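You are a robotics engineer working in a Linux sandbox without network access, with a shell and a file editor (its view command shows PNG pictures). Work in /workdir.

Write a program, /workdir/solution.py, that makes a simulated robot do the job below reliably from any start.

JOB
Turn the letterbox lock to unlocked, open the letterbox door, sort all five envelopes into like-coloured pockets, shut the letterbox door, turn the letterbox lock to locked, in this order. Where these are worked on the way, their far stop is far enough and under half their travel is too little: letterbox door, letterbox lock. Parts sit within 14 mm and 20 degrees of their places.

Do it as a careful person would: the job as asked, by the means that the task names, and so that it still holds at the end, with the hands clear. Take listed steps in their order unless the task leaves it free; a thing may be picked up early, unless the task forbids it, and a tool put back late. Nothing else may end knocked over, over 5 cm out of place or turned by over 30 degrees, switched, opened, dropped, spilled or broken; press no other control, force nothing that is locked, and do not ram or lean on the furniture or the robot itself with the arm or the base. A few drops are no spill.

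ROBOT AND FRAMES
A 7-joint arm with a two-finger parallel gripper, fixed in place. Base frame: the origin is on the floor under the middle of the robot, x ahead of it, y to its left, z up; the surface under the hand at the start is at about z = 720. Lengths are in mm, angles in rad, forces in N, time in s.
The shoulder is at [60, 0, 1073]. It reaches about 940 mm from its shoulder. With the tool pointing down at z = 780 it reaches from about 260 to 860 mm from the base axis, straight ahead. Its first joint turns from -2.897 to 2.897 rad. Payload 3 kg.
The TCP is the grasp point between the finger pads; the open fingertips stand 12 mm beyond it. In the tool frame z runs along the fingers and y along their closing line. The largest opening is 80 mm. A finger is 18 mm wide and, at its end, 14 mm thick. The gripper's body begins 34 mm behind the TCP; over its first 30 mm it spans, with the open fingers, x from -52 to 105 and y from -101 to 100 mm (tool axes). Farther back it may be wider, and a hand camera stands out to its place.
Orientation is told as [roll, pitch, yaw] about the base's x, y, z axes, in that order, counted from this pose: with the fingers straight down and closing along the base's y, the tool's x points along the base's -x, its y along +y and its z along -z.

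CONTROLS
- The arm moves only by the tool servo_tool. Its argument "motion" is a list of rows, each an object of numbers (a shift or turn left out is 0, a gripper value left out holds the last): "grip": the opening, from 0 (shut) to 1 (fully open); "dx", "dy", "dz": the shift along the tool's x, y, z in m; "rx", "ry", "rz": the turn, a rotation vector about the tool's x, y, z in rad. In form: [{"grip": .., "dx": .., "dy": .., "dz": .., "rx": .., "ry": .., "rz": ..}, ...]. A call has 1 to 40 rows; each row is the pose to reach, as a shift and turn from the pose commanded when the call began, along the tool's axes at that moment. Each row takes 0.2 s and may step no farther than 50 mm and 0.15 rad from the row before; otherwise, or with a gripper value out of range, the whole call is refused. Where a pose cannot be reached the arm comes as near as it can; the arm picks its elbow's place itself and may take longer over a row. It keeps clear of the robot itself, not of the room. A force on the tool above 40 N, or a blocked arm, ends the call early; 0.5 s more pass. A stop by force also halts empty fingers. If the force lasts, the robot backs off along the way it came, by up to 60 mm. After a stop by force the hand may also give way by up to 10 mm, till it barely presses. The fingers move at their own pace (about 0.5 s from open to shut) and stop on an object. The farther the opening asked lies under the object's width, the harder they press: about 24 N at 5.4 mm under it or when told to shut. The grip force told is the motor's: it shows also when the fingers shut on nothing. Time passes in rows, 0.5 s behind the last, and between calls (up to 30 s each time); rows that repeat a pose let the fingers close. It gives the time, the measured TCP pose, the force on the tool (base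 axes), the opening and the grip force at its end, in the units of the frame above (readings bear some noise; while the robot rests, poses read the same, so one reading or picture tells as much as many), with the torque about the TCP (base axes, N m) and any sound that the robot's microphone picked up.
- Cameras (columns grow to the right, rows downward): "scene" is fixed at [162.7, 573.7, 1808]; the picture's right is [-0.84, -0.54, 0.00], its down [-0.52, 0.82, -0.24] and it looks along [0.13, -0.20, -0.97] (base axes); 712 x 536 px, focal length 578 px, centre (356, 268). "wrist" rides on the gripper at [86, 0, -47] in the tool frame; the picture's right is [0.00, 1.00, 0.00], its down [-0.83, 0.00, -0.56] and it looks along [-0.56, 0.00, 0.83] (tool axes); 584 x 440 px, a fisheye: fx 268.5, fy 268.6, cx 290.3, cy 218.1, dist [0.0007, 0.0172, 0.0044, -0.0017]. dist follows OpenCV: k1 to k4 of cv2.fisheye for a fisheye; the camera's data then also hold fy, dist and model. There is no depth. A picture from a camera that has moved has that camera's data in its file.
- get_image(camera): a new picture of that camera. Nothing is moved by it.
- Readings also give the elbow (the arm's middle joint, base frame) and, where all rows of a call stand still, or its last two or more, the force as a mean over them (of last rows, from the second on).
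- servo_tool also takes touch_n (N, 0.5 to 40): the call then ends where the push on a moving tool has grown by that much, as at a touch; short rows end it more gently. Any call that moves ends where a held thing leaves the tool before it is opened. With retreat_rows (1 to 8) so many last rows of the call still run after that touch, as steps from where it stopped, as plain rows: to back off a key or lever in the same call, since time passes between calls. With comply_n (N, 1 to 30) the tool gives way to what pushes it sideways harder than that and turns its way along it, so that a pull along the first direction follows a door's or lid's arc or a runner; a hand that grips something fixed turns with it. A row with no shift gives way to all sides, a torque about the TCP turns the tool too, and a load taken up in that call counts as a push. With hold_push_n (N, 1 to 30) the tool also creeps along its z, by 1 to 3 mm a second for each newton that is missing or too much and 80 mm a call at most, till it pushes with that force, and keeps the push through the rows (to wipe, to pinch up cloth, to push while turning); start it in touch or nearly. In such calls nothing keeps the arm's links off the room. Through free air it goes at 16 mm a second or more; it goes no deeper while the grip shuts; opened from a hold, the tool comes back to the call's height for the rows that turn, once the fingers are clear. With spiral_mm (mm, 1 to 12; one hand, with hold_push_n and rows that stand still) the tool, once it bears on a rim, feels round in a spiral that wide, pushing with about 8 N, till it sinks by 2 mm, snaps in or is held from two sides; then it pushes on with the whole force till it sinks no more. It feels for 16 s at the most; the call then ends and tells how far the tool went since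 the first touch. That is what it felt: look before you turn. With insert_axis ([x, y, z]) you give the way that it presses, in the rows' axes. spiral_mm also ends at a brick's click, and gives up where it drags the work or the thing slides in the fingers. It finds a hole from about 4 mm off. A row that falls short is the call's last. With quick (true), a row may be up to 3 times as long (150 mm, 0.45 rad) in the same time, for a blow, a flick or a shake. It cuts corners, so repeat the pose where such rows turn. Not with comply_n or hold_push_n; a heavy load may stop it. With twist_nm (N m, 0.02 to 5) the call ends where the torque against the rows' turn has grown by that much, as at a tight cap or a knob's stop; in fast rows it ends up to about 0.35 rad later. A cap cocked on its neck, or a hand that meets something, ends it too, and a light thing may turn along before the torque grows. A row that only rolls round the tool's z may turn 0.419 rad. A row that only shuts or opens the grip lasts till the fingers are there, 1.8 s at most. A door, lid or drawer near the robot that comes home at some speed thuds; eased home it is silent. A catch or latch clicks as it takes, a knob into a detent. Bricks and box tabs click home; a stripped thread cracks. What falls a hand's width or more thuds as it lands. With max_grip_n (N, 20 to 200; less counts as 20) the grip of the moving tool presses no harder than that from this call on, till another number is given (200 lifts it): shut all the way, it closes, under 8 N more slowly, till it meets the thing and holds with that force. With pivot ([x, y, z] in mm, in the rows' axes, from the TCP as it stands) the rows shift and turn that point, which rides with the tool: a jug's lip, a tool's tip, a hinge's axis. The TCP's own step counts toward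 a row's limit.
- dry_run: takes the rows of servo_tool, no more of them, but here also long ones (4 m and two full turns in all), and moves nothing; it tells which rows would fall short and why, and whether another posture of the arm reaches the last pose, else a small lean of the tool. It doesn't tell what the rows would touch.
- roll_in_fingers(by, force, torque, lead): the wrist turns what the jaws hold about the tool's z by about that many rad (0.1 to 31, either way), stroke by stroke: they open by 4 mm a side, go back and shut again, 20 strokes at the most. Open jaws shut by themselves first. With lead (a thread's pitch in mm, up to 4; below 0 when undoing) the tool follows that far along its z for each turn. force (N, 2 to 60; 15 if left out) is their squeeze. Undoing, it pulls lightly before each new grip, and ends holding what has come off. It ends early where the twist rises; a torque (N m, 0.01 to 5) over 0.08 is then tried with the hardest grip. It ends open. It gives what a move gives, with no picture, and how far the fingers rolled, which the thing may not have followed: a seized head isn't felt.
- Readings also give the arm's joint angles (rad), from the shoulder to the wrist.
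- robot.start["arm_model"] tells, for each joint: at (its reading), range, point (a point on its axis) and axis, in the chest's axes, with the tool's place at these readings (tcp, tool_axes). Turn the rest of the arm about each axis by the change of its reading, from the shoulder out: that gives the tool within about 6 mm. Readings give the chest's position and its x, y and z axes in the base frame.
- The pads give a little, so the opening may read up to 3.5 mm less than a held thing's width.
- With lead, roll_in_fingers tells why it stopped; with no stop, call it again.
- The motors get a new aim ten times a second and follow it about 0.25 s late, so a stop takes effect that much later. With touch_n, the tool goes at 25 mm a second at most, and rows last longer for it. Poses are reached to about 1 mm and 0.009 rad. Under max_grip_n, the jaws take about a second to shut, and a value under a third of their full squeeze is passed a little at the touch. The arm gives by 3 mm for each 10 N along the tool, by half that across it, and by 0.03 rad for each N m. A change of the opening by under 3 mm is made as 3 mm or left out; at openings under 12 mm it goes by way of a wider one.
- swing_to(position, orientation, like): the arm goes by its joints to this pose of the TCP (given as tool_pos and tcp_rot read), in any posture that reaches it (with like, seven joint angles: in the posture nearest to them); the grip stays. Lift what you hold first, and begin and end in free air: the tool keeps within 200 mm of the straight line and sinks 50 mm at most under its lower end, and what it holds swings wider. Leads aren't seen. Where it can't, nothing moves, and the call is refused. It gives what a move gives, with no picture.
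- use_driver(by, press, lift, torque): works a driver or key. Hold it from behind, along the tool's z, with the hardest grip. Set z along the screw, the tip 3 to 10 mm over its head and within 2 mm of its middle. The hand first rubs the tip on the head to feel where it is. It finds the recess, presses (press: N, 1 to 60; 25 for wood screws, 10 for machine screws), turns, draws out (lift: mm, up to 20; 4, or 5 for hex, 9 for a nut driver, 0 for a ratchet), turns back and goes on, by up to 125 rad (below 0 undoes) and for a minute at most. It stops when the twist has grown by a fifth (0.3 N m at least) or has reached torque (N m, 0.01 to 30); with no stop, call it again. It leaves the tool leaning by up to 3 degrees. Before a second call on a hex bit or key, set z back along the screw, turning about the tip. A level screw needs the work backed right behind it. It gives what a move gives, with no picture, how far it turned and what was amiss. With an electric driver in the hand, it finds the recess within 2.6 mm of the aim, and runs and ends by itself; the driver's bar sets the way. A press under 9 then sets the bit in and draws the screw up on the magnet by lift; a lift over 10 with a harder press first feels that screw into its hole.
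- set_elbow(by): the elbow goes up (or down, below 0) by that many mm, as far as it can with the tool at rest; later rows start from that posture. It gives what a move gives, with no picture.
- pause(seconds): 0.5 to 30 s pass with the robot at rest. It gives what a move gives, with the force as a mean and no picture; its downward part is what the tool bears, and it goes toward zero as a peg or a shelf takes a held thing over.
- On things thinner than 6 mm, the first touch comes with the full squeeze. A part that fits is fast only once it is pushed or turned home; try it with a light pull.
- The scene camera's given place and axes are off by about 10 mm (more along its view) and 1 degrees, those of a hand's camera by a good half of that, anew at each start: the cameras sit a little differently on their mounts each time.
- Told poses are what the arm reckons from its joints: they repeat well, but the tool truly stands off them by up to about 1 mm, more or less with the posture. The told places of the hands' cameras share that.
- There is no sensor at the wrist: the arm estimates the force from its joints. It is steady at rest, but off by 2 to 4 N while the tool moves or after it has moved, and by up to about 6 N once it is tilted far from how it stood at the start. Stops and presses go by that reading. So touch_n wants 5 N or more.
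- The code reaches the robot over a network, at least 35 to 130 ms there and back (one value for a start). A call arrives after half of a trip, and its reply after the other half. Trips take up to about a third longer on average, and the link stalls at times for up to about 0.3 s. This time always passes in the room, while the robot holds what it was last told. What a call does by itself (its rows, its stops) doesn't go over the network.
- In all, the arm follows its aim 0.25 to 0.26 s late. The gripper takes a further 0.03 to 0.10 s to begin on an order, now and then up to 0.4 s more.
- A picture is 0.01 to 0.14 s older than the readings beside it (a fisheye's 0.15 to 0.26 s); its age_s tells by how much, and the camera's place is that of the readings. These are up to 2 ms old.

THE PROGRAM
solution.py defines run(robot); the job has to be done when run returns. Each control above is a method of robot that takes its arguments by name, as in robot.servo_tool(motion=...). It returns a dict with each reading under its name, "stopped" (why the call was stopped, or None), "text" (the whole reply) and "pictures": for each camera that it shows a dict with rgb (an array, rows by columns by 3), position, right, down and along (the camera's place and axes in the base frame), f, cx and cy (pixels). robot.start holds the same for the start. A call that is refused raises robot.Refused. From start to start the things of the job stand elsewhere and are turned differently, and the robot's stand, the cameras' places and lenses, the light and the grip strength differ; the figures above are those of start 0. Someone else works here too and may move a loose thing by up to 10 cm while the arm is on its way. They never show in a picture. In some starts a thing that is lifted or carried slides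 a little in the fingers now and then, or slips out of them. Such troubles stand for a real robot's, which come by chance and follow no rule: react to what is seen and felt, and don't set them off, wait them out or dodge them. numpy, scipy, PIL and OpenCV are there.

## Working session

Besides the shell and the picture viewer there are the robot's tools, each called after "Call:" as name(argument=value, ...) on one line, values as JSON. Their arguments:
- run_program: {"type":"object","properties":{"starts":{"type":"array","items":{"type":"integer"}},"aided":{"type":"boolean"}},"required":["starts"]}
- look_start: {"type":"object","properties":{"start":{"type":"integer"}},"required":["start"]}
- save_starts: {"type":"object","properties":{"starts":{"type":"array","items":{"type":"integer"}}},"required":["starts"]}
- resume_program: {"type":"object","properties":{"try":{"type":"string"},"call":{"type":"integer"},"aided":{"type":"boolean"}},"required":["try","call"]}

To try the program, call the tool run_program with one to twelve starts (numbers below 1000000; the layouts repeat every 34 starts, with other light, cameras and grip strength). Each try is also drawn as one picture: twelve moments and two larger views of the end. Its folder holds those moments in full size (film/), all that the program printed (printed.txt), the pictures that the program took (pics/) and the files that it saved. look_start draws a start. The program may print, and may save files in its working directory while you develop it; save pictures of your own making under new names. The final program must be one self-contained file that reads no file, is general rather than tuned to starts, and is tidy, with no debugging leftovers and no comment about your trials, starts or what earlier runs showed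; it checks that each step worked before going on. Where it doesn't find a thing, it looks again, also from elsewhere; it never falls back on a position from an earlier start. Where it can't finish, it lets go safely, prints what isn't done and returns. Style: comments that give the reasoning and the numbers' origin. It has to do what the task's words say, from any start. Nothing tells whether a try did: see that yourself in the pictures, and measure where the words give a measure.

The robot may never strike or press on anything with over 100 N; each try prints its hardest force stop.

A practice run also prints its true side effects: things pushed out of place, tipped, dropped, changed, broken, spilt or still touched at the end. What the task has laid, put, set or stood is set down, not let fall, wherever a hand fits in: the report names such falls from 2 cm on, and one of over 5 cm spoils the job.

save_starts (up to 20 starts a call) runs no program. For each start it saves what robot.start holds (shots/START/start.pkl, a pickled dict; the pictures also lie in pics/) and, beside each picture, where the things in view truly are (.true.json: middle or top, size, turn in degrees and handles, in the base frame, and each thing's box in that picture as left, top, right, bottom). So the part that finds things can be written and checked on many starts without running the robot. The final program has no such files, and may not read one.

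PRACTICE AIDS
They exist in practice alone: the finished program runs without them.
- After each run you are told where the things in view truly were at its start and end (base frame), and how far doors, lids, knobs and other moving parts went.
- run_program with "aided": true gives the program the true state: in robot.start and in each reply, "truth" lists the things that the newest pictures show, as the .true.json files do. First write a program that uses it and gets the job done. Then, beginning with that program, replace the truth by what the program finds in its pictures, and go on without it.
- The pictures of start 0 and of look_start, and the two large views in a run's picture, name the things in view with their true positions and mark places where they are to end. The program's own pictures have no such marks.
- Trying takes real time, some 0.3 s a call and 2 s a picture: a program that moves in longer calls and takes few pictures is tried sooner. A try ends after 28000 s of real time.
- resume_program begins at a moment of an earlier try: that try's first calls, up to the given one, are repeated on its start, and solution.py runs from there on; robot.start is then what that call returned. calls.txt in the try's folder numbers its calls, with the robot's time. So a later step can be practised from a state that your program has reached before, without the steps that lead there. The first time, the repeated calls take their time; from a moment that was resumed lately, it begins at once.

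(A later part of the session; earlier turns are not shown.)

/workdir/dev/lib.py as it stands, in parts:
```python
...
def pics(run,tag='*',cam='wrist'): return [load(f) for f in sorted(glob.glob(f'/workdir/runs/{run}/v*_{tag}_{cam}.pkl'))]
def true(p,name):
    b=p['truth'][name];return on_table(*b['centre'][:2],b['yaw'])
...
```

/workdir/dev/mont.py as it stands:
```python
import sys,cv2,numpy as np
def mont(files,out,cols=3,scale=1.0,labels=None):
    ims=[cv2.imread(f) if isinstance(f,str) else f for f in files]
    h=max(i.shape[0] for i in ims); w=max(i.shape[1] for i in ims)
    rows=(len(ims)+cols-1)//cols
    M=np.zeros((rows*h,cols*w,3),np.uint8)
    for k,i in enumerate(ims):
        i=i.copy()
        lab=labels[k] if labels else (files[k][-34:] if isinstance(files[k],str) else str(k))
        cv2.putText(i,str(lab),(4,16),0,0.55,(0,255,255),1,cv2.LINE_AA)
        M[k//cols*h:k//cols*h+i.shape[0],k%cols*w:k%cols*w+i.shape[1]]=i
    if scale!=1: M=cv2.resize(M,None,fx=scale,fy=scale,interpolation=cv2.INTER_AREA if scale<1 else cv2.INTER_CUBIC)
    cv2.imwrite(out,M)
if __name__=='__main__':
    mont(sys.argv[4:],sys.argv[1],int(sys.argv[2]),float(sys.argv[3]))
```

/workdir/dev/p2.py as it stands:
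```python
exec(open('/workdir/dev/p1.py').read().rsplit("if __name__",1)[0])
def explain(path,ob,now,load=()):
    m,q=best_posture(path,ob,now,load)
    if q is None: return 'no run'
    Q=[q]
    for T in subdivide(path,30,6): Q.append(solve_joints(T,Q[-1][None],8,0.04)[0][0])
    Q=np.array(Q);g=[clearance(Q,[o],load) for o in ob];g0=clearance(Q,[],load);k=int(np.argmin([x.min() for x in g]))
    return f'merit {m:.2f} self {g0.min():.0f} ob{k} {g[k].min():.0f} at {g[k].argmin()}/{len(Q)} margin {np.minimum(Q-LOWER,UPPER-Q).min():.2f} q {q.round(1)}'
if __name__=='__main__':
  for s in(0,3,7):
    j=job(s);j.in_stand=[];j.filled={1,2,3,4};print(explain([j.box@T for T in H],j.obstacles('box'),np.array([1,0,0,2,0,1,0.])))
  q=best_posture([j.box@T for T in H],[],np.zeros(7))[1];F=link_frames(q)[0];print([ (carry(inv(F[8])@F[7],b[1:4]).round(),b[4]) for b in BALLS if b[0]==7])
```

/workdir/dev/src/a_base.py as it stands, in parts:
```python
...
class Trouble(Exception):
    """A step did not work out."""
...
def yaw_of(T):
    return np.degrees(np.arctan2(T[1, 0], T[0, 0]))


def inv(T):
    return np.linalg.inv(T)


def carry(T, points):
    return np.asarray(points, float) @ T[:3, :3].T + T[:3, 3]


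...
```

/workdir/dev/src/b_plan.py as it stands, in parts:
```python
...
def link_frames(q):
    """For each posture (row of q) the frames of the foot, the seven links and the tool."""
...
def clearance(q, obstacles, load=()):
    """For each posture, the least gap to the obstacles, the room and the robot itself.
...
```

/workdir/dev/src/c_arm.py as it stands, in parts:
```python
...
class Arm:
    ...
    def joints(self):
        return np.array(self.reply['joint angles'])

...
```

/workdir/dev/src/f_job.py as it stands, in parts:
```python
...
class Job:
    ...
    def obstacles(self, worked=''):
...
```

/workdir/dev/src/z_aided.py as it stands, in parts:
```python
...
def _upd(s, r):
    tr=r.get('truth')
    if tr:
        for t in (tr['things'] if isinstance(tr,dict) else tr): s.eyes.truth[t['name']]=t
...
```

View /tmp/m.png

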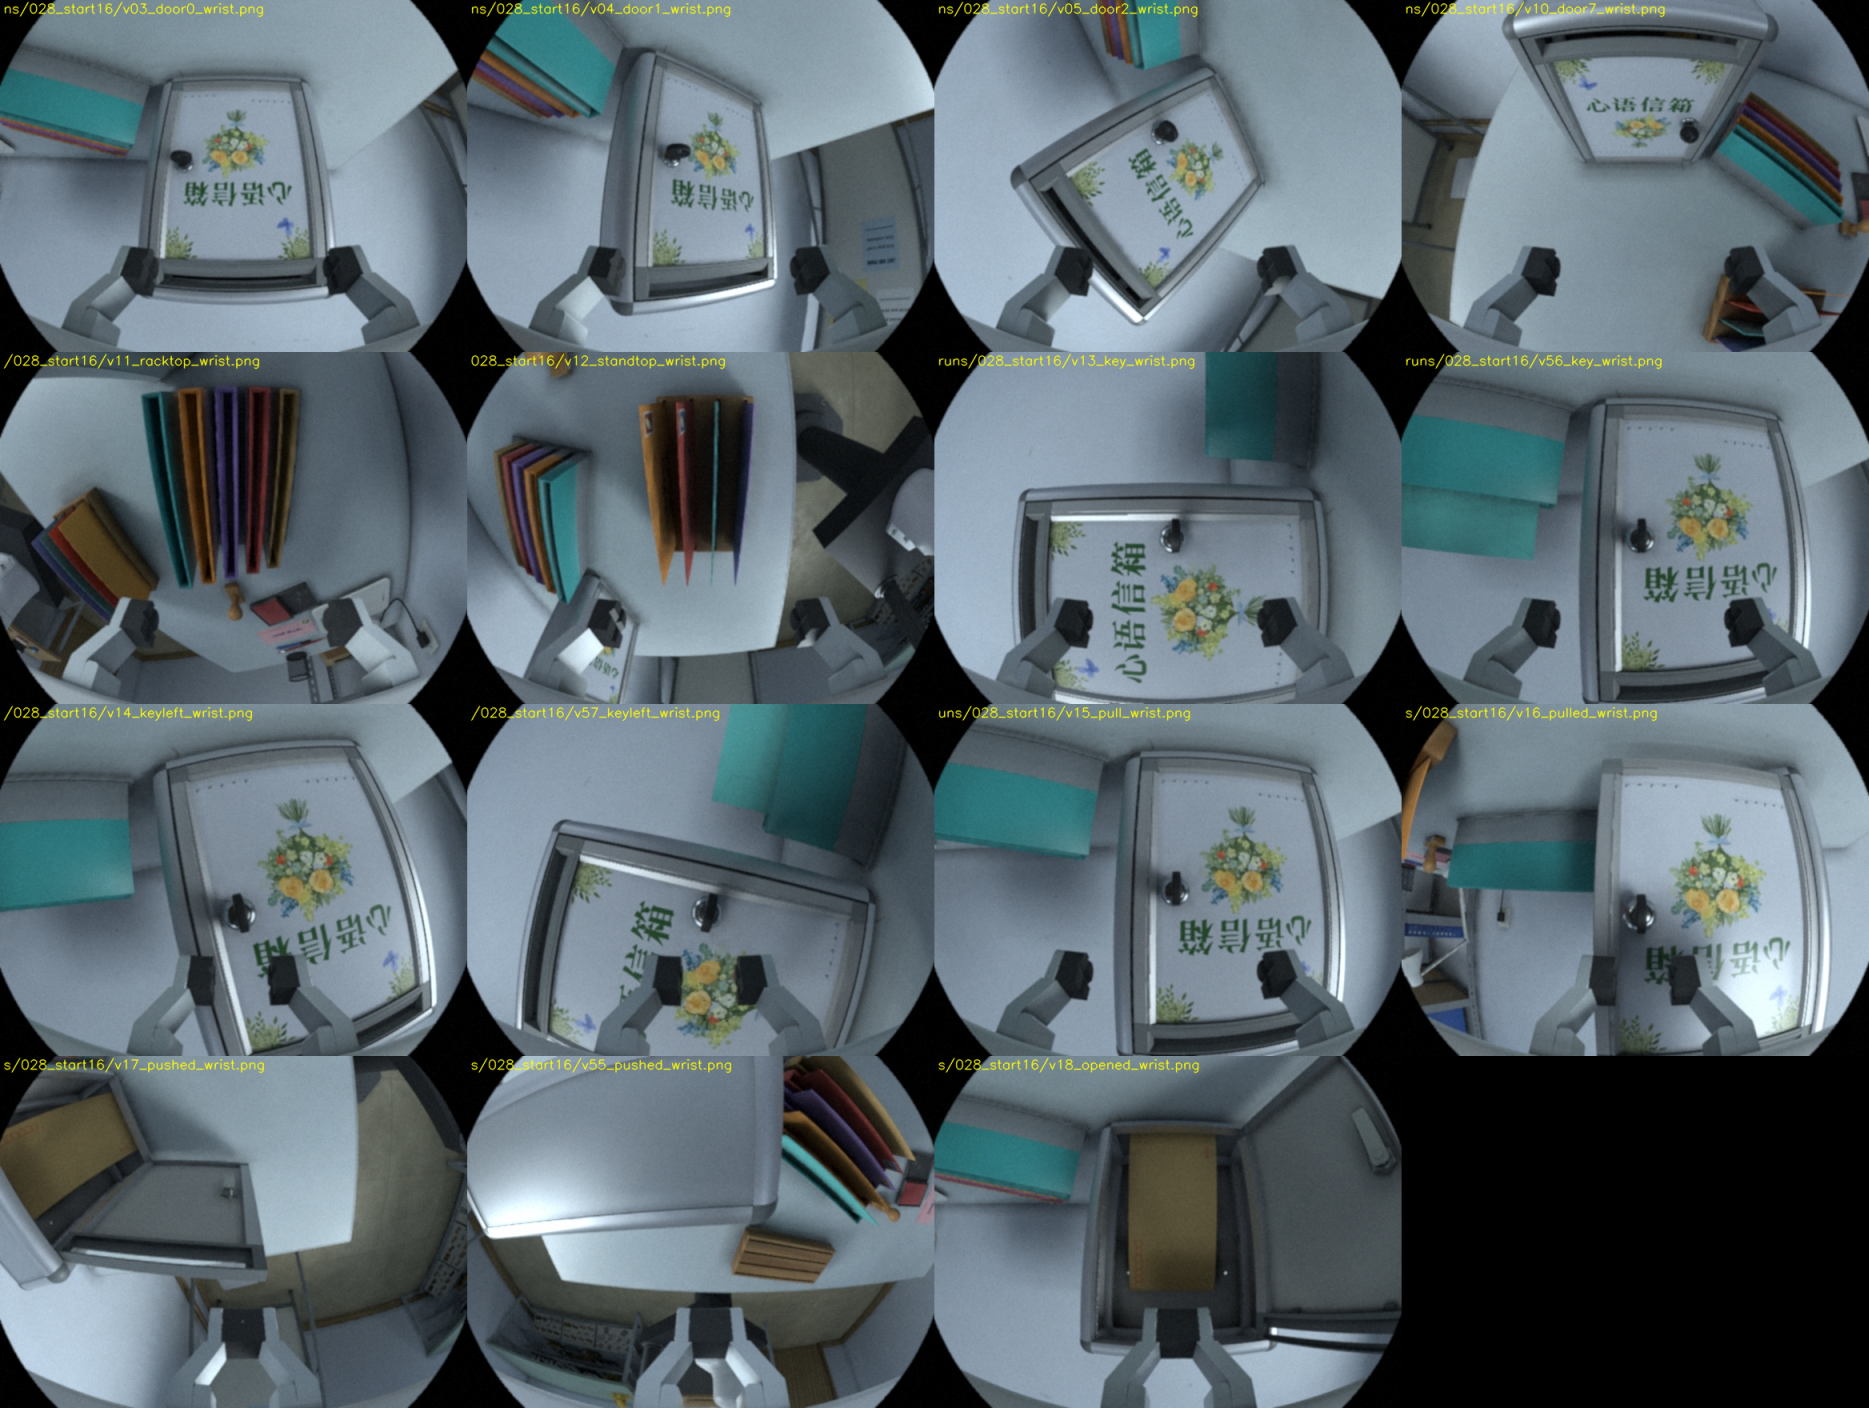

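View /tmp/m2.png

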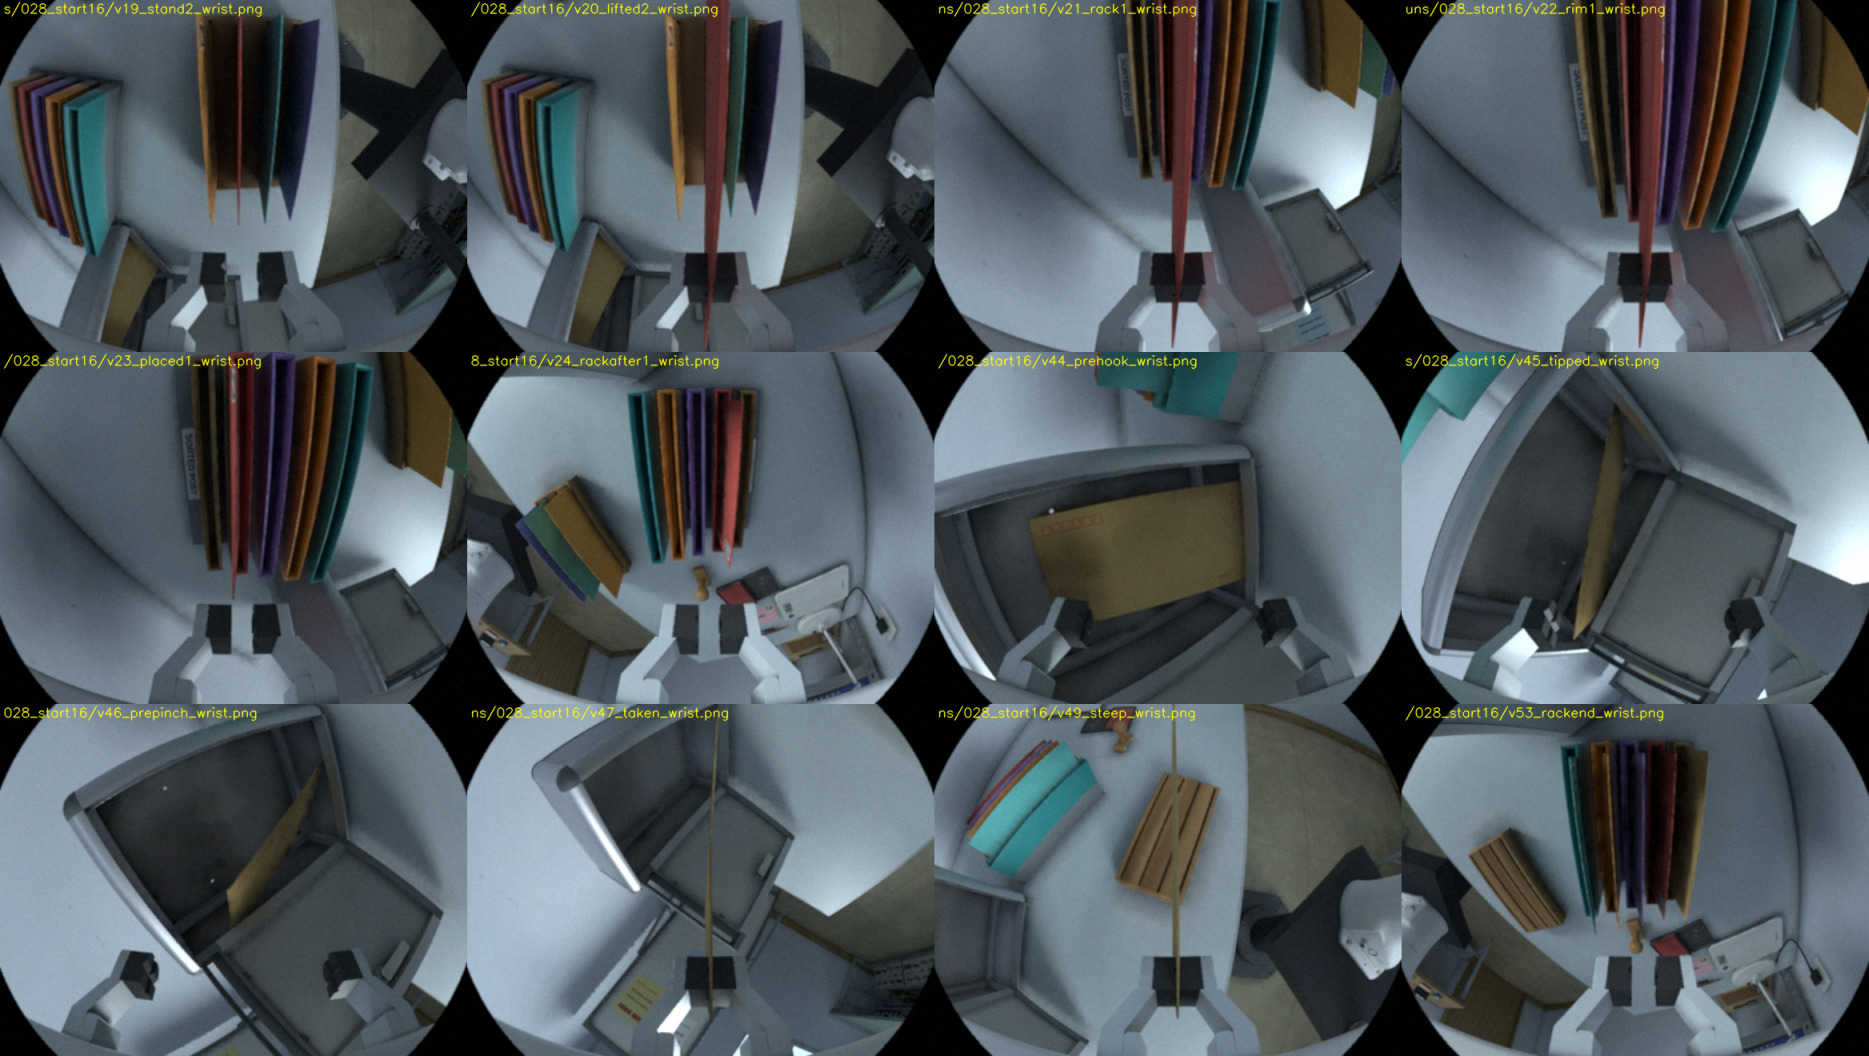

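```bash
cd /workdir/runs; cat 029_start4/printed.txt | cut -c1-400; cat 029_start4/log.txt | cut -c1-300 | tail; cut -c1-420 029_start4/calls.txt | tail -12; cat ../dev/x3.py
```

```text
REFUSED it found no way there; nothing moved [ 1.484  0.691 -0.531  1.124 -0.592  1.599 -0.215] [ 1.758  1.001 -0.785  0.642 -0.76   1.866  0.241] [ 328.  653. 1253.]
hop 82.6 [ 0.61  0.84  0.34  1.08 -0.26  1.27 -3.02] [ 0.66  0.49  0.24  1.57 -0.17  1.11 -2.55] [-0.02 -0.    0.02  0.01 -0.01 -0.01  0.01] 38 [365.0, 717.0, 866.0] 0 
hop 84.1 [ 0.64  0.49  0.27  1.57 -0.18  1.1  -2.54] [ 0.71  0.15  0.15  2.06 -0.08  0.95 -2.09] [-0.08  0.    0.08 -0.   -0.02  0.    0.02] 42 [365.0, 717.0, 866.0] 0 
hop 85.7 [ 0.63  0.16  0.23  2.05 -0.1   0.95 -2.07] [ 0.76 -0.19  0.05  2.54  0.01  0.79 -1.62] [-0.03  0.    0.03  0.    0.01  0.   -0.01] 98 [365.0, 717.0, 866.0] 0 
top standtop 0
standtop t 86.9 op 80.1 0.0 box [365.0, 717.0, 866.0] -68.0 0 door 0.0 lock 0.0 env [  7.5   7.8 112. ] y-90 t70 [724.0, 940.0] 
hop 90.4 [ 0.74 -0.19  0.08  2.54  0.02  0.79 -1.63] [ 0.99  0.11 -0.14  2.06 -0.17  1.06 -1.16] [-0.05  0.    0.05  0.   -0.01 -0.    0.01] 115 [365.0, 717.0, 866.0] 0 
hop 91.9 [ 0.95  0.11 -0.09  2.06 -0.18  1.06 -1.15] [ 1.25  0.41 -0.35  1.59 -0.37  1.33 -0.69] [-0.04 -0.01  0.05 -0.   -0.02  0.    0.01] 108 [365.0, 717.0, 866.0] 0 
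hop 94.2 [ 1.2   0.4  -0.3   1.59 -0.39  1.33 -0.68] [ 1.5   0.7  -0.57  1.12 -0.56  1.6  -0.23] [-0.02 -0.01  0.04  0.01 -0.03  0.    0.01] 86 [365.0, 717.0, 866.0] 0 
REFUSED it found no way there; nothing moved [ 1.484  0.691 -0.531  1.124 -0.592  1.599 -0.215] [ 1.758  1.001 -0.785  0.642 -0.76   1.866  0.241] [ 328.  653. 1253.]
hop 94.2 [ 1.48  0.69 -0.53  1.12 -0.59  1.6  -0.22] [ 1.76  1.   -0.78  0.64 -0.76  1.87  0.24] [-0.27 -0.31  0.25  0.48  0.17 -0.27 -0.46] 87 [365.0, 717.0, 866.0] 0 
64 81.0 s pause
65 81.0 s get_image
66 82.6 s swing_to
67 84.1 s swing_to
68 85.7 s swing_to
69 86.9 s pause
70 87.0 s get_image
71 88.3 s servo_tool
72 90.4 s swing_to
73 91.9 s swing_to
74 94.2 s swing_to
75 96.0 s swing_to
_sw=Arm.swing
def sw(s,q):
    a=s.joints;r=_sw(s,q);_upd(J,s.reply);b=J.eyes.truth.get('letterbox',{})
    if J.box is not None: log('hop',s.reply['time_s'],a.round(2),q.round(2),(s.joints-q).round(2),round(float(clearance(np.linspace(a,s.joints,20),J.obstacles()).min())),b.get('centre'),b.get('tilt'),s.reply.get('text','')[:0])
    return r
Arm.swing=sw
def stop(s,path): raise Trouble('enough')
Job.work_key=stop
def run(robot):
    global J
    J=Job(robot)
    try: J.run()
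    except Trouble: pass
```

```bash
cd /workdir/runs; for r in 026_start1? 028_start{15..21}; do echo $r; grep -A12 '^steep ' $r/log.txt | grep -E '^(place |EARLY|touched)' | tr '\n' ' '; grep '^steepen' $r/log.txt; done; cat ../dev/u2.py
```

```text
026_start10
place (180, -12.5, 0) EARLY TOUCH touched True [ 3.  11.4 43.3] [-2.3, -3.2, -5.5] steepen 1 20 3.4
026_start11
place (180, -10, 0) touched False [-0.2 -0.4  0.3] [-0.6, 1.1, 1.5] steepen 0 0 3.3
026_start12
place (0, -12.5, 0) EARLY TOUCH touched True [ 6.8  1.  41.8] [-1.8, -0.8, 0.4] steepen 0 48 3.3
026_start13
place (0, 7, 0) EARLY TOUCH touched False [-0.  -0.4  1. ] [1.5, -1.2, 1.9] steepen 0 48 3.0
026_start14
place (180, -12.5, 0) touched False [ 0.9 -0.2  1.7] [-0.5, -4.4, 1.7] steepen 3 0 3.4
028_start15
place (180, -10, 0) EARLY TOUCH touched False [ 0.5 -0.   0.9] [-1.5, 2.6, 2.8] steepen 1 20 3.4
028_start16
place (0, -7, 0) touched False [-0.1 -0.1  1.2] [2.5, -0.5, 5.4] steepen 0 48 3.2
028_start17
place (0, -7, 0) touched False [ 0.1 -0.3  0.5] [0.5, 0.2, 1.7] steepen 1 0 3.6
028_start18
place (180, -7, 0) EARLY TOUCH touched False [ 1.6  0.4 -0.5] [-3.9, -0.6, 3.3] steepen 1 48 3.3
028_start19
place (0, -7, 0) touched False [-0.4 -0.   0.6] [-0.3, -1.5, 3.3] steepen 0 0 3.5
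028_start20
place (180, -12.5, 0) EARLY TOUCH touched True [-0.1  5.7 21.3] [-1.1, -3.5, -1.0] steepen 0 20 3.4
028_start21
place (0, -12.5, 0) EARLY TOUCH touched True [16.1  4.3 53.1] [-2.8, -2.5, 2.7] steepen 1 0 3.5
exec(open('/workdir/dev/p1.py').read().rsplit("if __name__",1)[0])
import glob,pickle
np.set_printoptions(precision=1,suppress=True)
for d in sys.argv[1:]:
  for f in sorted(glob.glob(f'/workdir/runs/{d}/v*_wrist.pkl')):
    tag=f.split('_')[-2]
    if tag in('taken','presteep','steep','rack0','rim0'):
        p=pickle.load(open(f,'rb'));e=p['truth']['brown envelope'];c=carry(inv(p['T']),e['centre'])
        print(d,tag,c,'dist',np.hypot(c[0],c[2]).round(1),'ang',np.degrees(np.arctan2(c[0],c[2])).round(1),e['foot_top_z'],e['yaw'],e['tilt'],p['T'][:3,3])
print(carry(inv(PINCH),(-60,-115,0)),carry(inv(edge_grip(-104,11,0)),(0,0,-60)))
```

```bash
cd /workdir/dev; cat > x3.py <<'E'
_sw=Arm.swing
def sw(s,q):
    a=s.joints
    try: return _sw(s,q)
    finally:
        _upd(J,s.reply);b=J.eyes.truth.get('letterbox',{})
        if J.box is not None and s.reply['time_s']>90: print('hop',s.reply['time_s'],a.round(2),q.round(2),s.joints.round(2),round(float(clearance(np.linspace(a,q,20),J.obstacles()).min())),link_frames(q)[0,8,:3,3].round(),s.reply['tool_pos'],s.reply['stopped'])
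Arm.swing=sw
def stop(s,path): raise Trouble('enough')
Job.work_key=stop
def run(robot):
    global J
    J=Job(robot)
    try: J.run()
    except Trouble: pass
E
./build.sh a_base.py b_plan.py c_arm.py d_things.py f_job.py z_aided.py ../x3.py
```

```text
(no output)
```

Call:
run_program(starts=[4], aided=true)

```text
start 4: the program ran to its end; ended at 95 s after 77 calls; force stops 1, the hardest at 51 N; side effects: none; picture: runs/030_start4/film.png
truly, at the start (base frame, mm): letterbox lock middle [355.0, 641.0, 863.0], turned to 0.0 degrees (shut 0.0, open 90.0); letterbox door middle [324.0, 700.0, 858.0], turned to 0.0 degrees (shut 0.0, open 112.0); sorting rack middle [560.0, 536.0, 776.0], turned 46.0 degrees; red envelope middle [351.0, 354.0, 781.0], turned -41.0 degrees; purple envelope middle [310.0, 306.0, 781.0], turned -41.0 degrees; orange envelope middle [372.0, 379.0, 781.0], turned -41.0 degrees; teal envelope middle [330.0, 330.0, 781.0], turned -41.0 degrees; letter stand middle [339.0, 340.0, 738.0], turned -41.0 degrees; black key middle [338.0, 642.0, 863.0], turned 22.0 degrees; rubber stamp middle [636.0, 262.0, 759.0], turned -57.0 degrees; letterbox middle [365.0, 717.0, 866.0], turned -68.0 degrees
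truly, at the end (base frame, mm): letterbox door middle [362.0, 741.0, 858.0], turned to 0.2 degrees (shut 0.0, open 112.0); sorting rack middle [560.0, 536.0, 776.0], turned 46.0 degrees; red envelope middle [351.0, 354.0, 781.0], turned -41.0 degrees; purple envelope middle [310.0, 306.0, 781.0], turned -41.0 degrees; orange envelope middle [372.0, 379.0, 781.0], turned -41.0 degrees; teal envelope middle [330.0, 330.0, 781.0], turned -41.0 degrees; black key middle [373.0, 683.0, 862.0], turned 18.0 degrees; letterbox middle [404.0, 757.0, 867.0], turned -70.0 degrees
truly, parts that move: letterbox lock turns from 0 (shut) to 90 (open) degrees: 0 at the start, 0 to 0 on the way, 0 at the end; letterbox door turns from 0 (shut) to 112 (open) degrees: 0 at the start, 0 to 0.2 on the way, 0.2 at the end
hop 90.3 [ 0.74 -0.19  0.08  2.54  0.02  0.79 -1.62] [ 0.99  0.11 -0.14  2.07 -0.18  1.06 -1.15] [ 0.96  0.11 -0.1   2.06 -0.18  1.06 -1.16] 115 [ 438.  399. 1016.] [437.7, 399.0, 1016.6] None
hop 91.8 [ 0.96  0.11 -0.1   2.06 -0.18  1.06 -1.16] [ 1.25  0.41 -0.35  1.59 -0.37  1.33 -0.69] [ 1.21  0.4  -0.3   1.59 -0.39  1.34 -0.68] 108 [ 499.  468. 1062.] [498.8, 468.4, 1062.2] None
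hop 93.3 [ 1.21  0.4  -0.3   1.59 -0.39  1.34 -0.68] [ 1.5   0.7  -0.57  1.12 -0.57  1.6  -0.22] [ 1.48  0.7  -0.53  1.11 -0.59  1.61 -0.22] 86 [ 485.  558. 1149.] [485.2, 558.5, 1149.4] None
REFUSED it found no way there; nothing moved [ 1.482  0.698 -0.532  1.11  -0.588  1.606 -0.22 ] [ 1.758  1.001 -0.785  0.642 -0.76   1.866  0.241] [ 328.  653. 1253.]
hop 93.3 [ 1.48  0.7  -0.53  1.11 -0.59  1.61 -0.22] [ 1.76  1.   -0.78  0.64 -0.76  1.87  0.24] [ 1.48  0.7  -0.53  1.11 -0.59  1.61 -0.22] 88 [ 328.  653. 1253.] [485.2, 558.5, 1149.4] None
hop 95.2 [ 1.48  0.7  -0.53  1.11 -0.59  1.61 -0.22] [ 1.71  0.99 -0.52  0.94 -0.58  1.71  0.19] [ 1.68  0.96 -0.49  0.92 -0.63  1.73  0.16] 4 [ 320.  664. 1037.] [334.3, 659.9, 1062.4] the force on the tool passed its limit at 51 N (the readings are from after the stop); the commanded pose is now the measured one
```

```bash
cd /workdir/dev; cat mock.py; cat layouts.py | head -60
```

```text
exec(open('/workdir/dev/p2.py').read().rsplit("if __name__",1)[0])
import time,builtins
class Mock:
    class Refused(Exception): pass
    def __init__(s): s.q=np.array([.9,-.2,0,2.3,0,1.05,.9]);s.start=s.rep();s.swings=0
    def rep(s):
        T=link_frames(s.q)[0,8];return {'tool_pos':T[:3,3],'tcp_rot':Rotation.from_matrix(T[:3,:3]@TOOL_AT_REST).as_euler('xyz'),'joint angles':s.q,'stopped':None,'opening':1,'wrist_force':0}
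    def servo_tool(s,motion,**k):
        T0=link_frames(s.q)[0,8]
        for r in motion:
            T=T0@twist([*(1000*r.get(a,0) for a in('dx','dy','dz')),*(np.degrees(r.get(a,0)) for a in('rx','ry','rz'))]);q,_=solve_joints(T,s.q[None],10,0.0)
            if not len(q): break
            s.q=q[0]
        return s.rep()
    def swing_to(s,position,orientation,like): s.q=np.array(like);s.swings+=1;return s.rep()
class Eyes:
    def __init__(s,*a): pass
OUT=[]
def look(s,tag,scene=False): pass
Job.look=look;Job.note=lambda *a:0
_en=Job.enter
def en(s,paths,worked='',enough=9):
    i=_en(s,paths,worked,enough);path=paths[i];Q=[s.arm.joints]
    for T in subdivide(path,30,6): Q.append(solve_joints(T,Q[-1][None],8,0.04)[0][0])
    Q=np.array(Q);OUT.append(f'{sys._getframe(1).f_code.co_name[:6]}{i}:{clearance(Q,s.obstacles(worked),s.arm.load).min():.0f}/{np.minimum(Q-LOWER,UPPER-Q).min():.2f}');return i
Job.enter=en
LAST=[]
_ch=Arm.choose
def ch(s,paths,ob,enough):
    LAST.append((paths,ob,s.joints,s.load));return _ch(s,paths,ob,enough)
Arm.choose=ch
import os
for s in map(int,sys.argv[1:]):
    r=Mock();j=job(s);j.arm=Arm(r);j.door=0;j.filled={};j.letter=(np.array([0,-91,222.]),32,18)
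    j.in_stand={i:j.stand@shift(0,SLOT_Y[i]+7,116)@turn('x',-5) for i in range(4)};OUT.clear();t=time.time()
    print=lambda *a:OUT.append('A%d'%a[1][1]) if a[0]=='along' and a[1][1] else (OUT.append(str(np.round(a[1:],1).tolist()) if a[0]!='view' else 'view') if a[0] in('view','steepen','order') or a[0]=='place' and (a[1][2] or abs(a[1][1])>7) else 0)
    try: j.run()
    except Trouble as e:
        import traceback;OUT.append('FAIL '+str(e)+' '+' '.join(f.name for f in traceback.extract_tb(e.__traceback__)))
    if os.environ.get('X') and OUT[-1].startswith('FAIL'):
        for paths,ob,now,load in LAST[-int(os.environ['X']):]:
            for p in paths: builtins.print('   ',p[0][:3,3].round(),explain(p,ob,now,load))
            builtins.print()
    builtins.print(s,f'{time.time()-t:.0f}s',r.swings,*[o for o in OUT if not o.startswith(('view_d','sort_c','push_d0','push_d1','place0','place1','pull_d','tip_le','turn_k0','take_l')) or float(o.split(':')[1].split('/')[0])<10 or float(o.split('/')[1])<.1],flush=True)
import json,os,numpy as np
def load(s):
    T={}
    for c in('wrist','scene'):
        for t in json.load(open(f'/workdir/shots/{s}/pics/000_{c}.true.json'))['things']: T[t['name']]=t
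    return T
def poses(s):
    T=load(s);o={}
    if 'letterbox' in T: o['box']=(*T['letterbox']['centre'][:2],np.radians(T['letterbox']['yaw']))
    else:
        d=T['letterbox door'];pv=np.array(d['pivot'][:2]);h=np.array(d['handles'][0][:2])
        a=np.arctan2(*(h-pv)[::-1])-np.arctan2(-62.6+44.7,145)
        R=np.array([[np.cos(a),-np.sin(a)],[np.sin(a),np.cos(a)]])
        o['box']=(*(pv-R@[-86,-44.7]),a)
    o['rack']=(*T['sorting rack']['centre'][:2],np.radians(T['sorting rack']['yaw']))
    E=np.array([T[c+' envelope']['centre'][:2] for c in('purple','teal','red','orange')]);a=np.radians(T['red envelope']['yaw'])
    o['env']=E
    o['stand']=(*(E.mean(0)-4*np.array([-np.sin(a),np.cos(a)])),a)
    return o
if __name__=='__main__':
    import cv2
    from mont import mont
    ims=[]
    for s in range(34):
        o=poses(s);im=np.full((400,330,3),255,np.uint8)
        P=lambda p:(int(30+p[0]/3),int(290-p[1]/3))
        def rect(c,sx,sy,col,off=(0,0)):
            R=np.array([[np.cos(c[2]),-np.sin(c[2])],[np.sin(c[2]),np.cos(c[2])]])
            cv2.polylines(im,[np.array([P(c[:2]+R@(np.array([i*sx/2,j*sy/2])+off)) for i,j in((1,1),(1,-1),(-1,-1),(-1,1))])],1,col,1,cv2.LINE_AA)
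        rect(o['box'],215,100,(0,0,0));rect(o['rack'],256,172,(200,0,0));rect(o['stand'],236,116,(0,0,200));rect(o['box'],200,250,(0,200,0),(59,-62-34-125))
        cv2.circle(im,P((60,0)),30,(0,0,0),1);cv2.putText(im,str(s),(5,390),0,1,(0,0,0),2)
        ims.append(im);print(s,{k:np.round([v[0],v[1],np.degrees(v[2])]).astype(int).tolist() for k,v in o.items() if k!='env'})
    mont(ims,'/workdir/dev/m1.png',9,0.66)
```

```bash
cd /workdir/runs; for r in 026_start1? 028_start{15..21}; do echo -n "$r: "; grep -E '^(place |EARLY|touched|TOUCH)' $r/log.txt | sed -E 's/touched (False|True) \[([^]]*)\].*/\1/; s/place//' | tr '\n' ' '; echo; done; cd ../dev; python - <<'E'
exec(open('lib.py').read())
for r in ['026_start10','026_start12','026_start13']+['028_start%d'%i for i in range(15,22)]:
    for tag in('taken','steep','rim0','placed0'):
        p=pics(r,tag)[0];e=p['truth']['brown envelope'];R=true(p,'sorting rack')
        print(r,tag,'tool',carry(inv(p['T']),e['centre']),'rack',carry(inv(R),e['centre']),e['foot_top_z'],round((e['yaw']-yaw_of(R)+90)%180-90),e['tilt'],e.get('size'))
print(e)
E
```

```text
026_start10:  (0, -7, 0) False  (0, -7, 0) False  (0, -7, 0) True  (0, -7, 0) False  (180, -12.5, 0) EARLY TOUCH True 
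026_start11:  (0, -7, 0) False  (0, -7, 0) False  (0, -7, 0) False  (0, -7, 0) False  (180, -10, 0) False 
026_start12:  (180, -7, 0) False  (180, -7, 0) False  (180, -7, 0) False  (180, -7, 0) False  (0, -12.5, 0) EARLY TOUCH True 
026_start13:  (0, 7, 0) True  (0, 7, 0) True  (0, 7, 0) False  (0, 7, 0) True  (0, 7, 0) EARLY TOUCH False 
026_start14:  (0, -7, 0) True  (0, -7, 0) True  (0, -7, 0) True  (0, -7, 0) False  (180, -12.5, 0) False 
028_start15:  (0, -7, 0) False  (0, -7, 0) True  (0, -7, 0) True  (0, -7, 0) False  (180, -10, 0) EARLY TOUCH False 
028_start16:  (180, -7, 0) True  (0, -7, 0) True  (0, -7, 0) False  (0, -7, 0) True  (0, -7, 0) False 
028_start17:  (0, -7, 0) False  (0, -7, 0) True  (0, -7, 0) False  (0, -7, 0) False  (0, -7, 0) False 
028_start18:  (0, -7, 0) False  (0, -7, 0) False  (0, -7, 0) False  (0, -7, 0) False  (180, -7, 0) EARLY TOUCH False 
028_start19:  (0, -7, 0) True  (0, -7, 0) False  (0, -7, 0) False  (0, -12.5, 0) True  (0, -7, 0) False 
028_start20:  (0, -7, 0) True  (0, -7, 0) False  (0, -7, 0) False  (0, -7, 0) True  (180, -12.5, 0) EARLY TOUCH True 
028_start21:  (0, -7, 0) False  (0, -7, 0) True  (0, -7, 0) True  (0, -7, 0) True  (0, -12.5, 0) EARLY TOUCH True 
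026_start10 taken tool [ 15.8   2.4 112.8] rack [ 157.5 -208.1  248. ] [864.0, 1072.0] -2 118 [230.0, 120.0, 1.0]
026_start10 steep tool [79.6 -0.2 82.2] rack [325.3   9.2 228. ] [882.0, 1013.0] 47 90 [230.0, 120.0, 1.0]
026_start10 rim0 tool [81.1 -1.1 83.3] rack [  3.9 -66.7 153. ] [797.0, 948.0] 0 78 [230.0, 120.0, 1.0]
026_start10 placed0 tool [ 78.6  -0.4 189.5] rack [  1.2 -60.   71. ] [732.0, 850.0] 0 79 [230.0, 120.0, 1.0]
026_start12 taken tool [  5.8  -1.2 118.4] rack [-73.6 349.  254. ] [869.0, 1078.0] -37 118 [230.0, 120.0, 1.0]
026_start12 steep tool [ 39.3   0.3 116.1] rack [-221.5  176.5  229. ] [883.0, 1014.0] 85 90 [230.0, 120.0, 1.0]
026_start12 rim0 tool [ 35.7   0.3 119.8] rack [  3.5 -65.4 149. ] [794.0, 945.0] 0 102 [230.0, 120.0, 1.0]
026_start12 placed0 tool [ 34.7  -2.3 218. ] rack [ -0.7 -59.5  71. ] [732.0, 850.0] 0 101 [230.0, 120.0, 1.0]
026_start13 taken tool [ 15.4   1.6 111.1] rack [116.6 373.4 250. ] [866.0, 1074.0] -78 118 [230.0, 120.0, 1.0]
026_start13 steep tool [ 30.2  -0.3 109.5] rack [-76.9 318.2 228. ] [883.0, 1014.0] 45 90 [230.0, 120.0, 1.0]
026_start13 rim0 tool [ 30.8  -1.  110.2] rack [ -5.2 -46.8 154. ] [797.0, 951.0] 0 83 [230.0, 120.0, 1.0]
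026_start13 placed0 tool [ 35.3  -2.7 218.6] rack [ -0.3 -47.7  71. ] [732.0, 850.0] 0 79 [230.0, 120.0, 1.0]
028_start15 taken tool [ 12.9   2.4 111.8] rack [ 221.2 -235.   250. ] [866.0, 1073.0] 12 118 [230.0, 120.0, 1.0]
028_start15 steep tool [78.   0.1 81.8] rack [263.1 102.8 228. ] [883.0, 1014.0] -83 90 [230.0, 120.0, 1.0]
028_start15 rim0 tool [79.4 -0.1 82.2] rack [  6.4 -63.3 154. ] [798.0, 951.0] 0 80 [230.0, 120.0, 1.0]
028_start15 placed0 tool [ 82.4  -2.2 188.8] rack [ -0.4 -60.6  71. ] [732.0, 850.0] 0 79 [230.0, 120.0, 1.0]
028_start16 taken tool [ 15.2   1.7 111.5] rack [124.3 233.8 250. ] [866.0, 1074.0] -67 118 [230.0, 120.0, 1.0]
028_start16 steep tool [ 31.1  -0.4 111.4] rack [-65.6 315.3 226. ] [881.0, 1010.0] 39 90 [230.0, 120.0, 1.0]
028_start16 rim0 tool [ 31.2   0.7 111.9] rack [ -5. -61. 153.] [797.0, 948.0] 0 97 [230.0, 120.0, 1.0]
028_start16 placed0 tool [ 34.8   2.7 219.8] rack [  1.6 -59.8  71. ] [732.0, 850.0] 0 100 [230.0, 120.0, 1.0]
028_start17 taken tool [ 13.9   2.7 110.4] rack [-296.8 -238.6  250. ] [866.0, 1074.0] 75 118 [230.0, 120.0, 1.0]
028_start17 steep tool [101.1   0.6  49.9] rack [ 175.7 -182.9  228. ] [884.0, 1012.0] 29 90 [230.0, 120.0, 1.0]
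028_start17 rim0 tool [101.6   1.4  50.2] rack [ -6.9 -62.  154. ] [799.0, 949.0] 0 97 [230.0, 120.0, 1.0]
028_start17 placed0 tool [102.5   3.  158.1] rack [ -1.5 -60.4  71. ] [732.0, 850.0] 0 101 [230.0, 120.0, 1.0]
028_start18 taken tool [ 14.5   2.7 112.8] rack [ 213.8 -190.7  248. ] [865.0, 1072.0] 9 118 [230.0, 120.0, 1.0]
028_start18 steep tool [ 33.5  -1.1 109.6] rack [352.   -5.2 230. ] [883.0, 1016.0] 54 90 [230.0, 120.0, 1.0]
028_start18 rim0 tool [ 34.8  -1.6 110.1] rack [  2.7 -61.8 156. ] [798.0, 953.0] 0 83 [230.0, 120.0, 1.0]
028_start18 placed0 tool [ 35.4  -3.3 220.2] rack [ -3.5 -60.2  71. ] [732.0, 850.0] 0 80 [230.0, 120.0, 1.0]
028_start19 taken tool [ 11.5   2.7 113. ] rack [-337.8 -123.1  250. ] [866.0, 1073.0] 56 118 [230.0, 120.0, 1.0]
028_start19 steep tool [102.   -0.1  50.7] rack [  10.8 -242.8  227. ] [883.0, 1010.0] 7 90 [230.0, 120.0, 1.0]
028_start19 rim0 tool [102.2   1.2  50.3] rack [ -6.8 -61.1 154. ] [799.0, 949.0] 0 97 [230.0, 120.0, 1.0]
028_start19 placed0 tool [103.1   2.6 157. ] rack [ -1.  -60.4  71. ] [732.0, 850.0] 0 101 [230.0, 120.0, 1.0]
028_start20 taken tool [ 10.4   3.5 113.4] rack [  46.2 -300.9  250. ] [867.0, 1073.0] -40 118 [230.0, 120.0, 1.0]
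028_start20 steep tool [81.   0.1 82.8] rack [254.3 -74.5 228. ] [885.0, 1010.0] -90 90 [230.0, 120.0, 1.0]
028_start20 rim0 tool [82.4 -1.8 84.5] rack [  2.5 -67.4 152. ] [799.0, 944.0] 0 78 [230.0, 120.0, 1.0]
028_start20 placed0 tool [ 82.8   0.3 189.1] rack [ -1.5 -60.4  71. ] [732.0, 850.0] 0 79 [230.0, 120.0, 1.0]
028_start21 taken tool [ 12.3   3.2 112.4] rack [-210.3  185.3  249. ] [866.0, 1073.0] 17 118 [230.0, 120.0, 1.0]
028_start21 steep tool [102.5   0.   49.9] rack [-323.9  -86.7  228. ] [884.0, 1011.0] 62 90 [230.0, 120.0, 1.0]
028_start21 rim0 tool [103.8   0.9  50.8] rack [ -5.1 -66.5 153. ] [798.0, 947.0] 0 102 [230.0, 120.0, 1.0]
028_start21 placed0 tool [ 99.5  -1.5 157.2] rack [ -2.8 -59.6  71. ] [732.0, 850.0] 0 101 [230.0, 120.0, 1.0]
{'name': 'brown envelope', 'centre': [670.0, 371.0, 791.0], 'size': [230.0, 120.0, 1.0], 'yaw': 34.0, 'tilt': 101, 'foot_top_z': [732.0, 850.0]}
```

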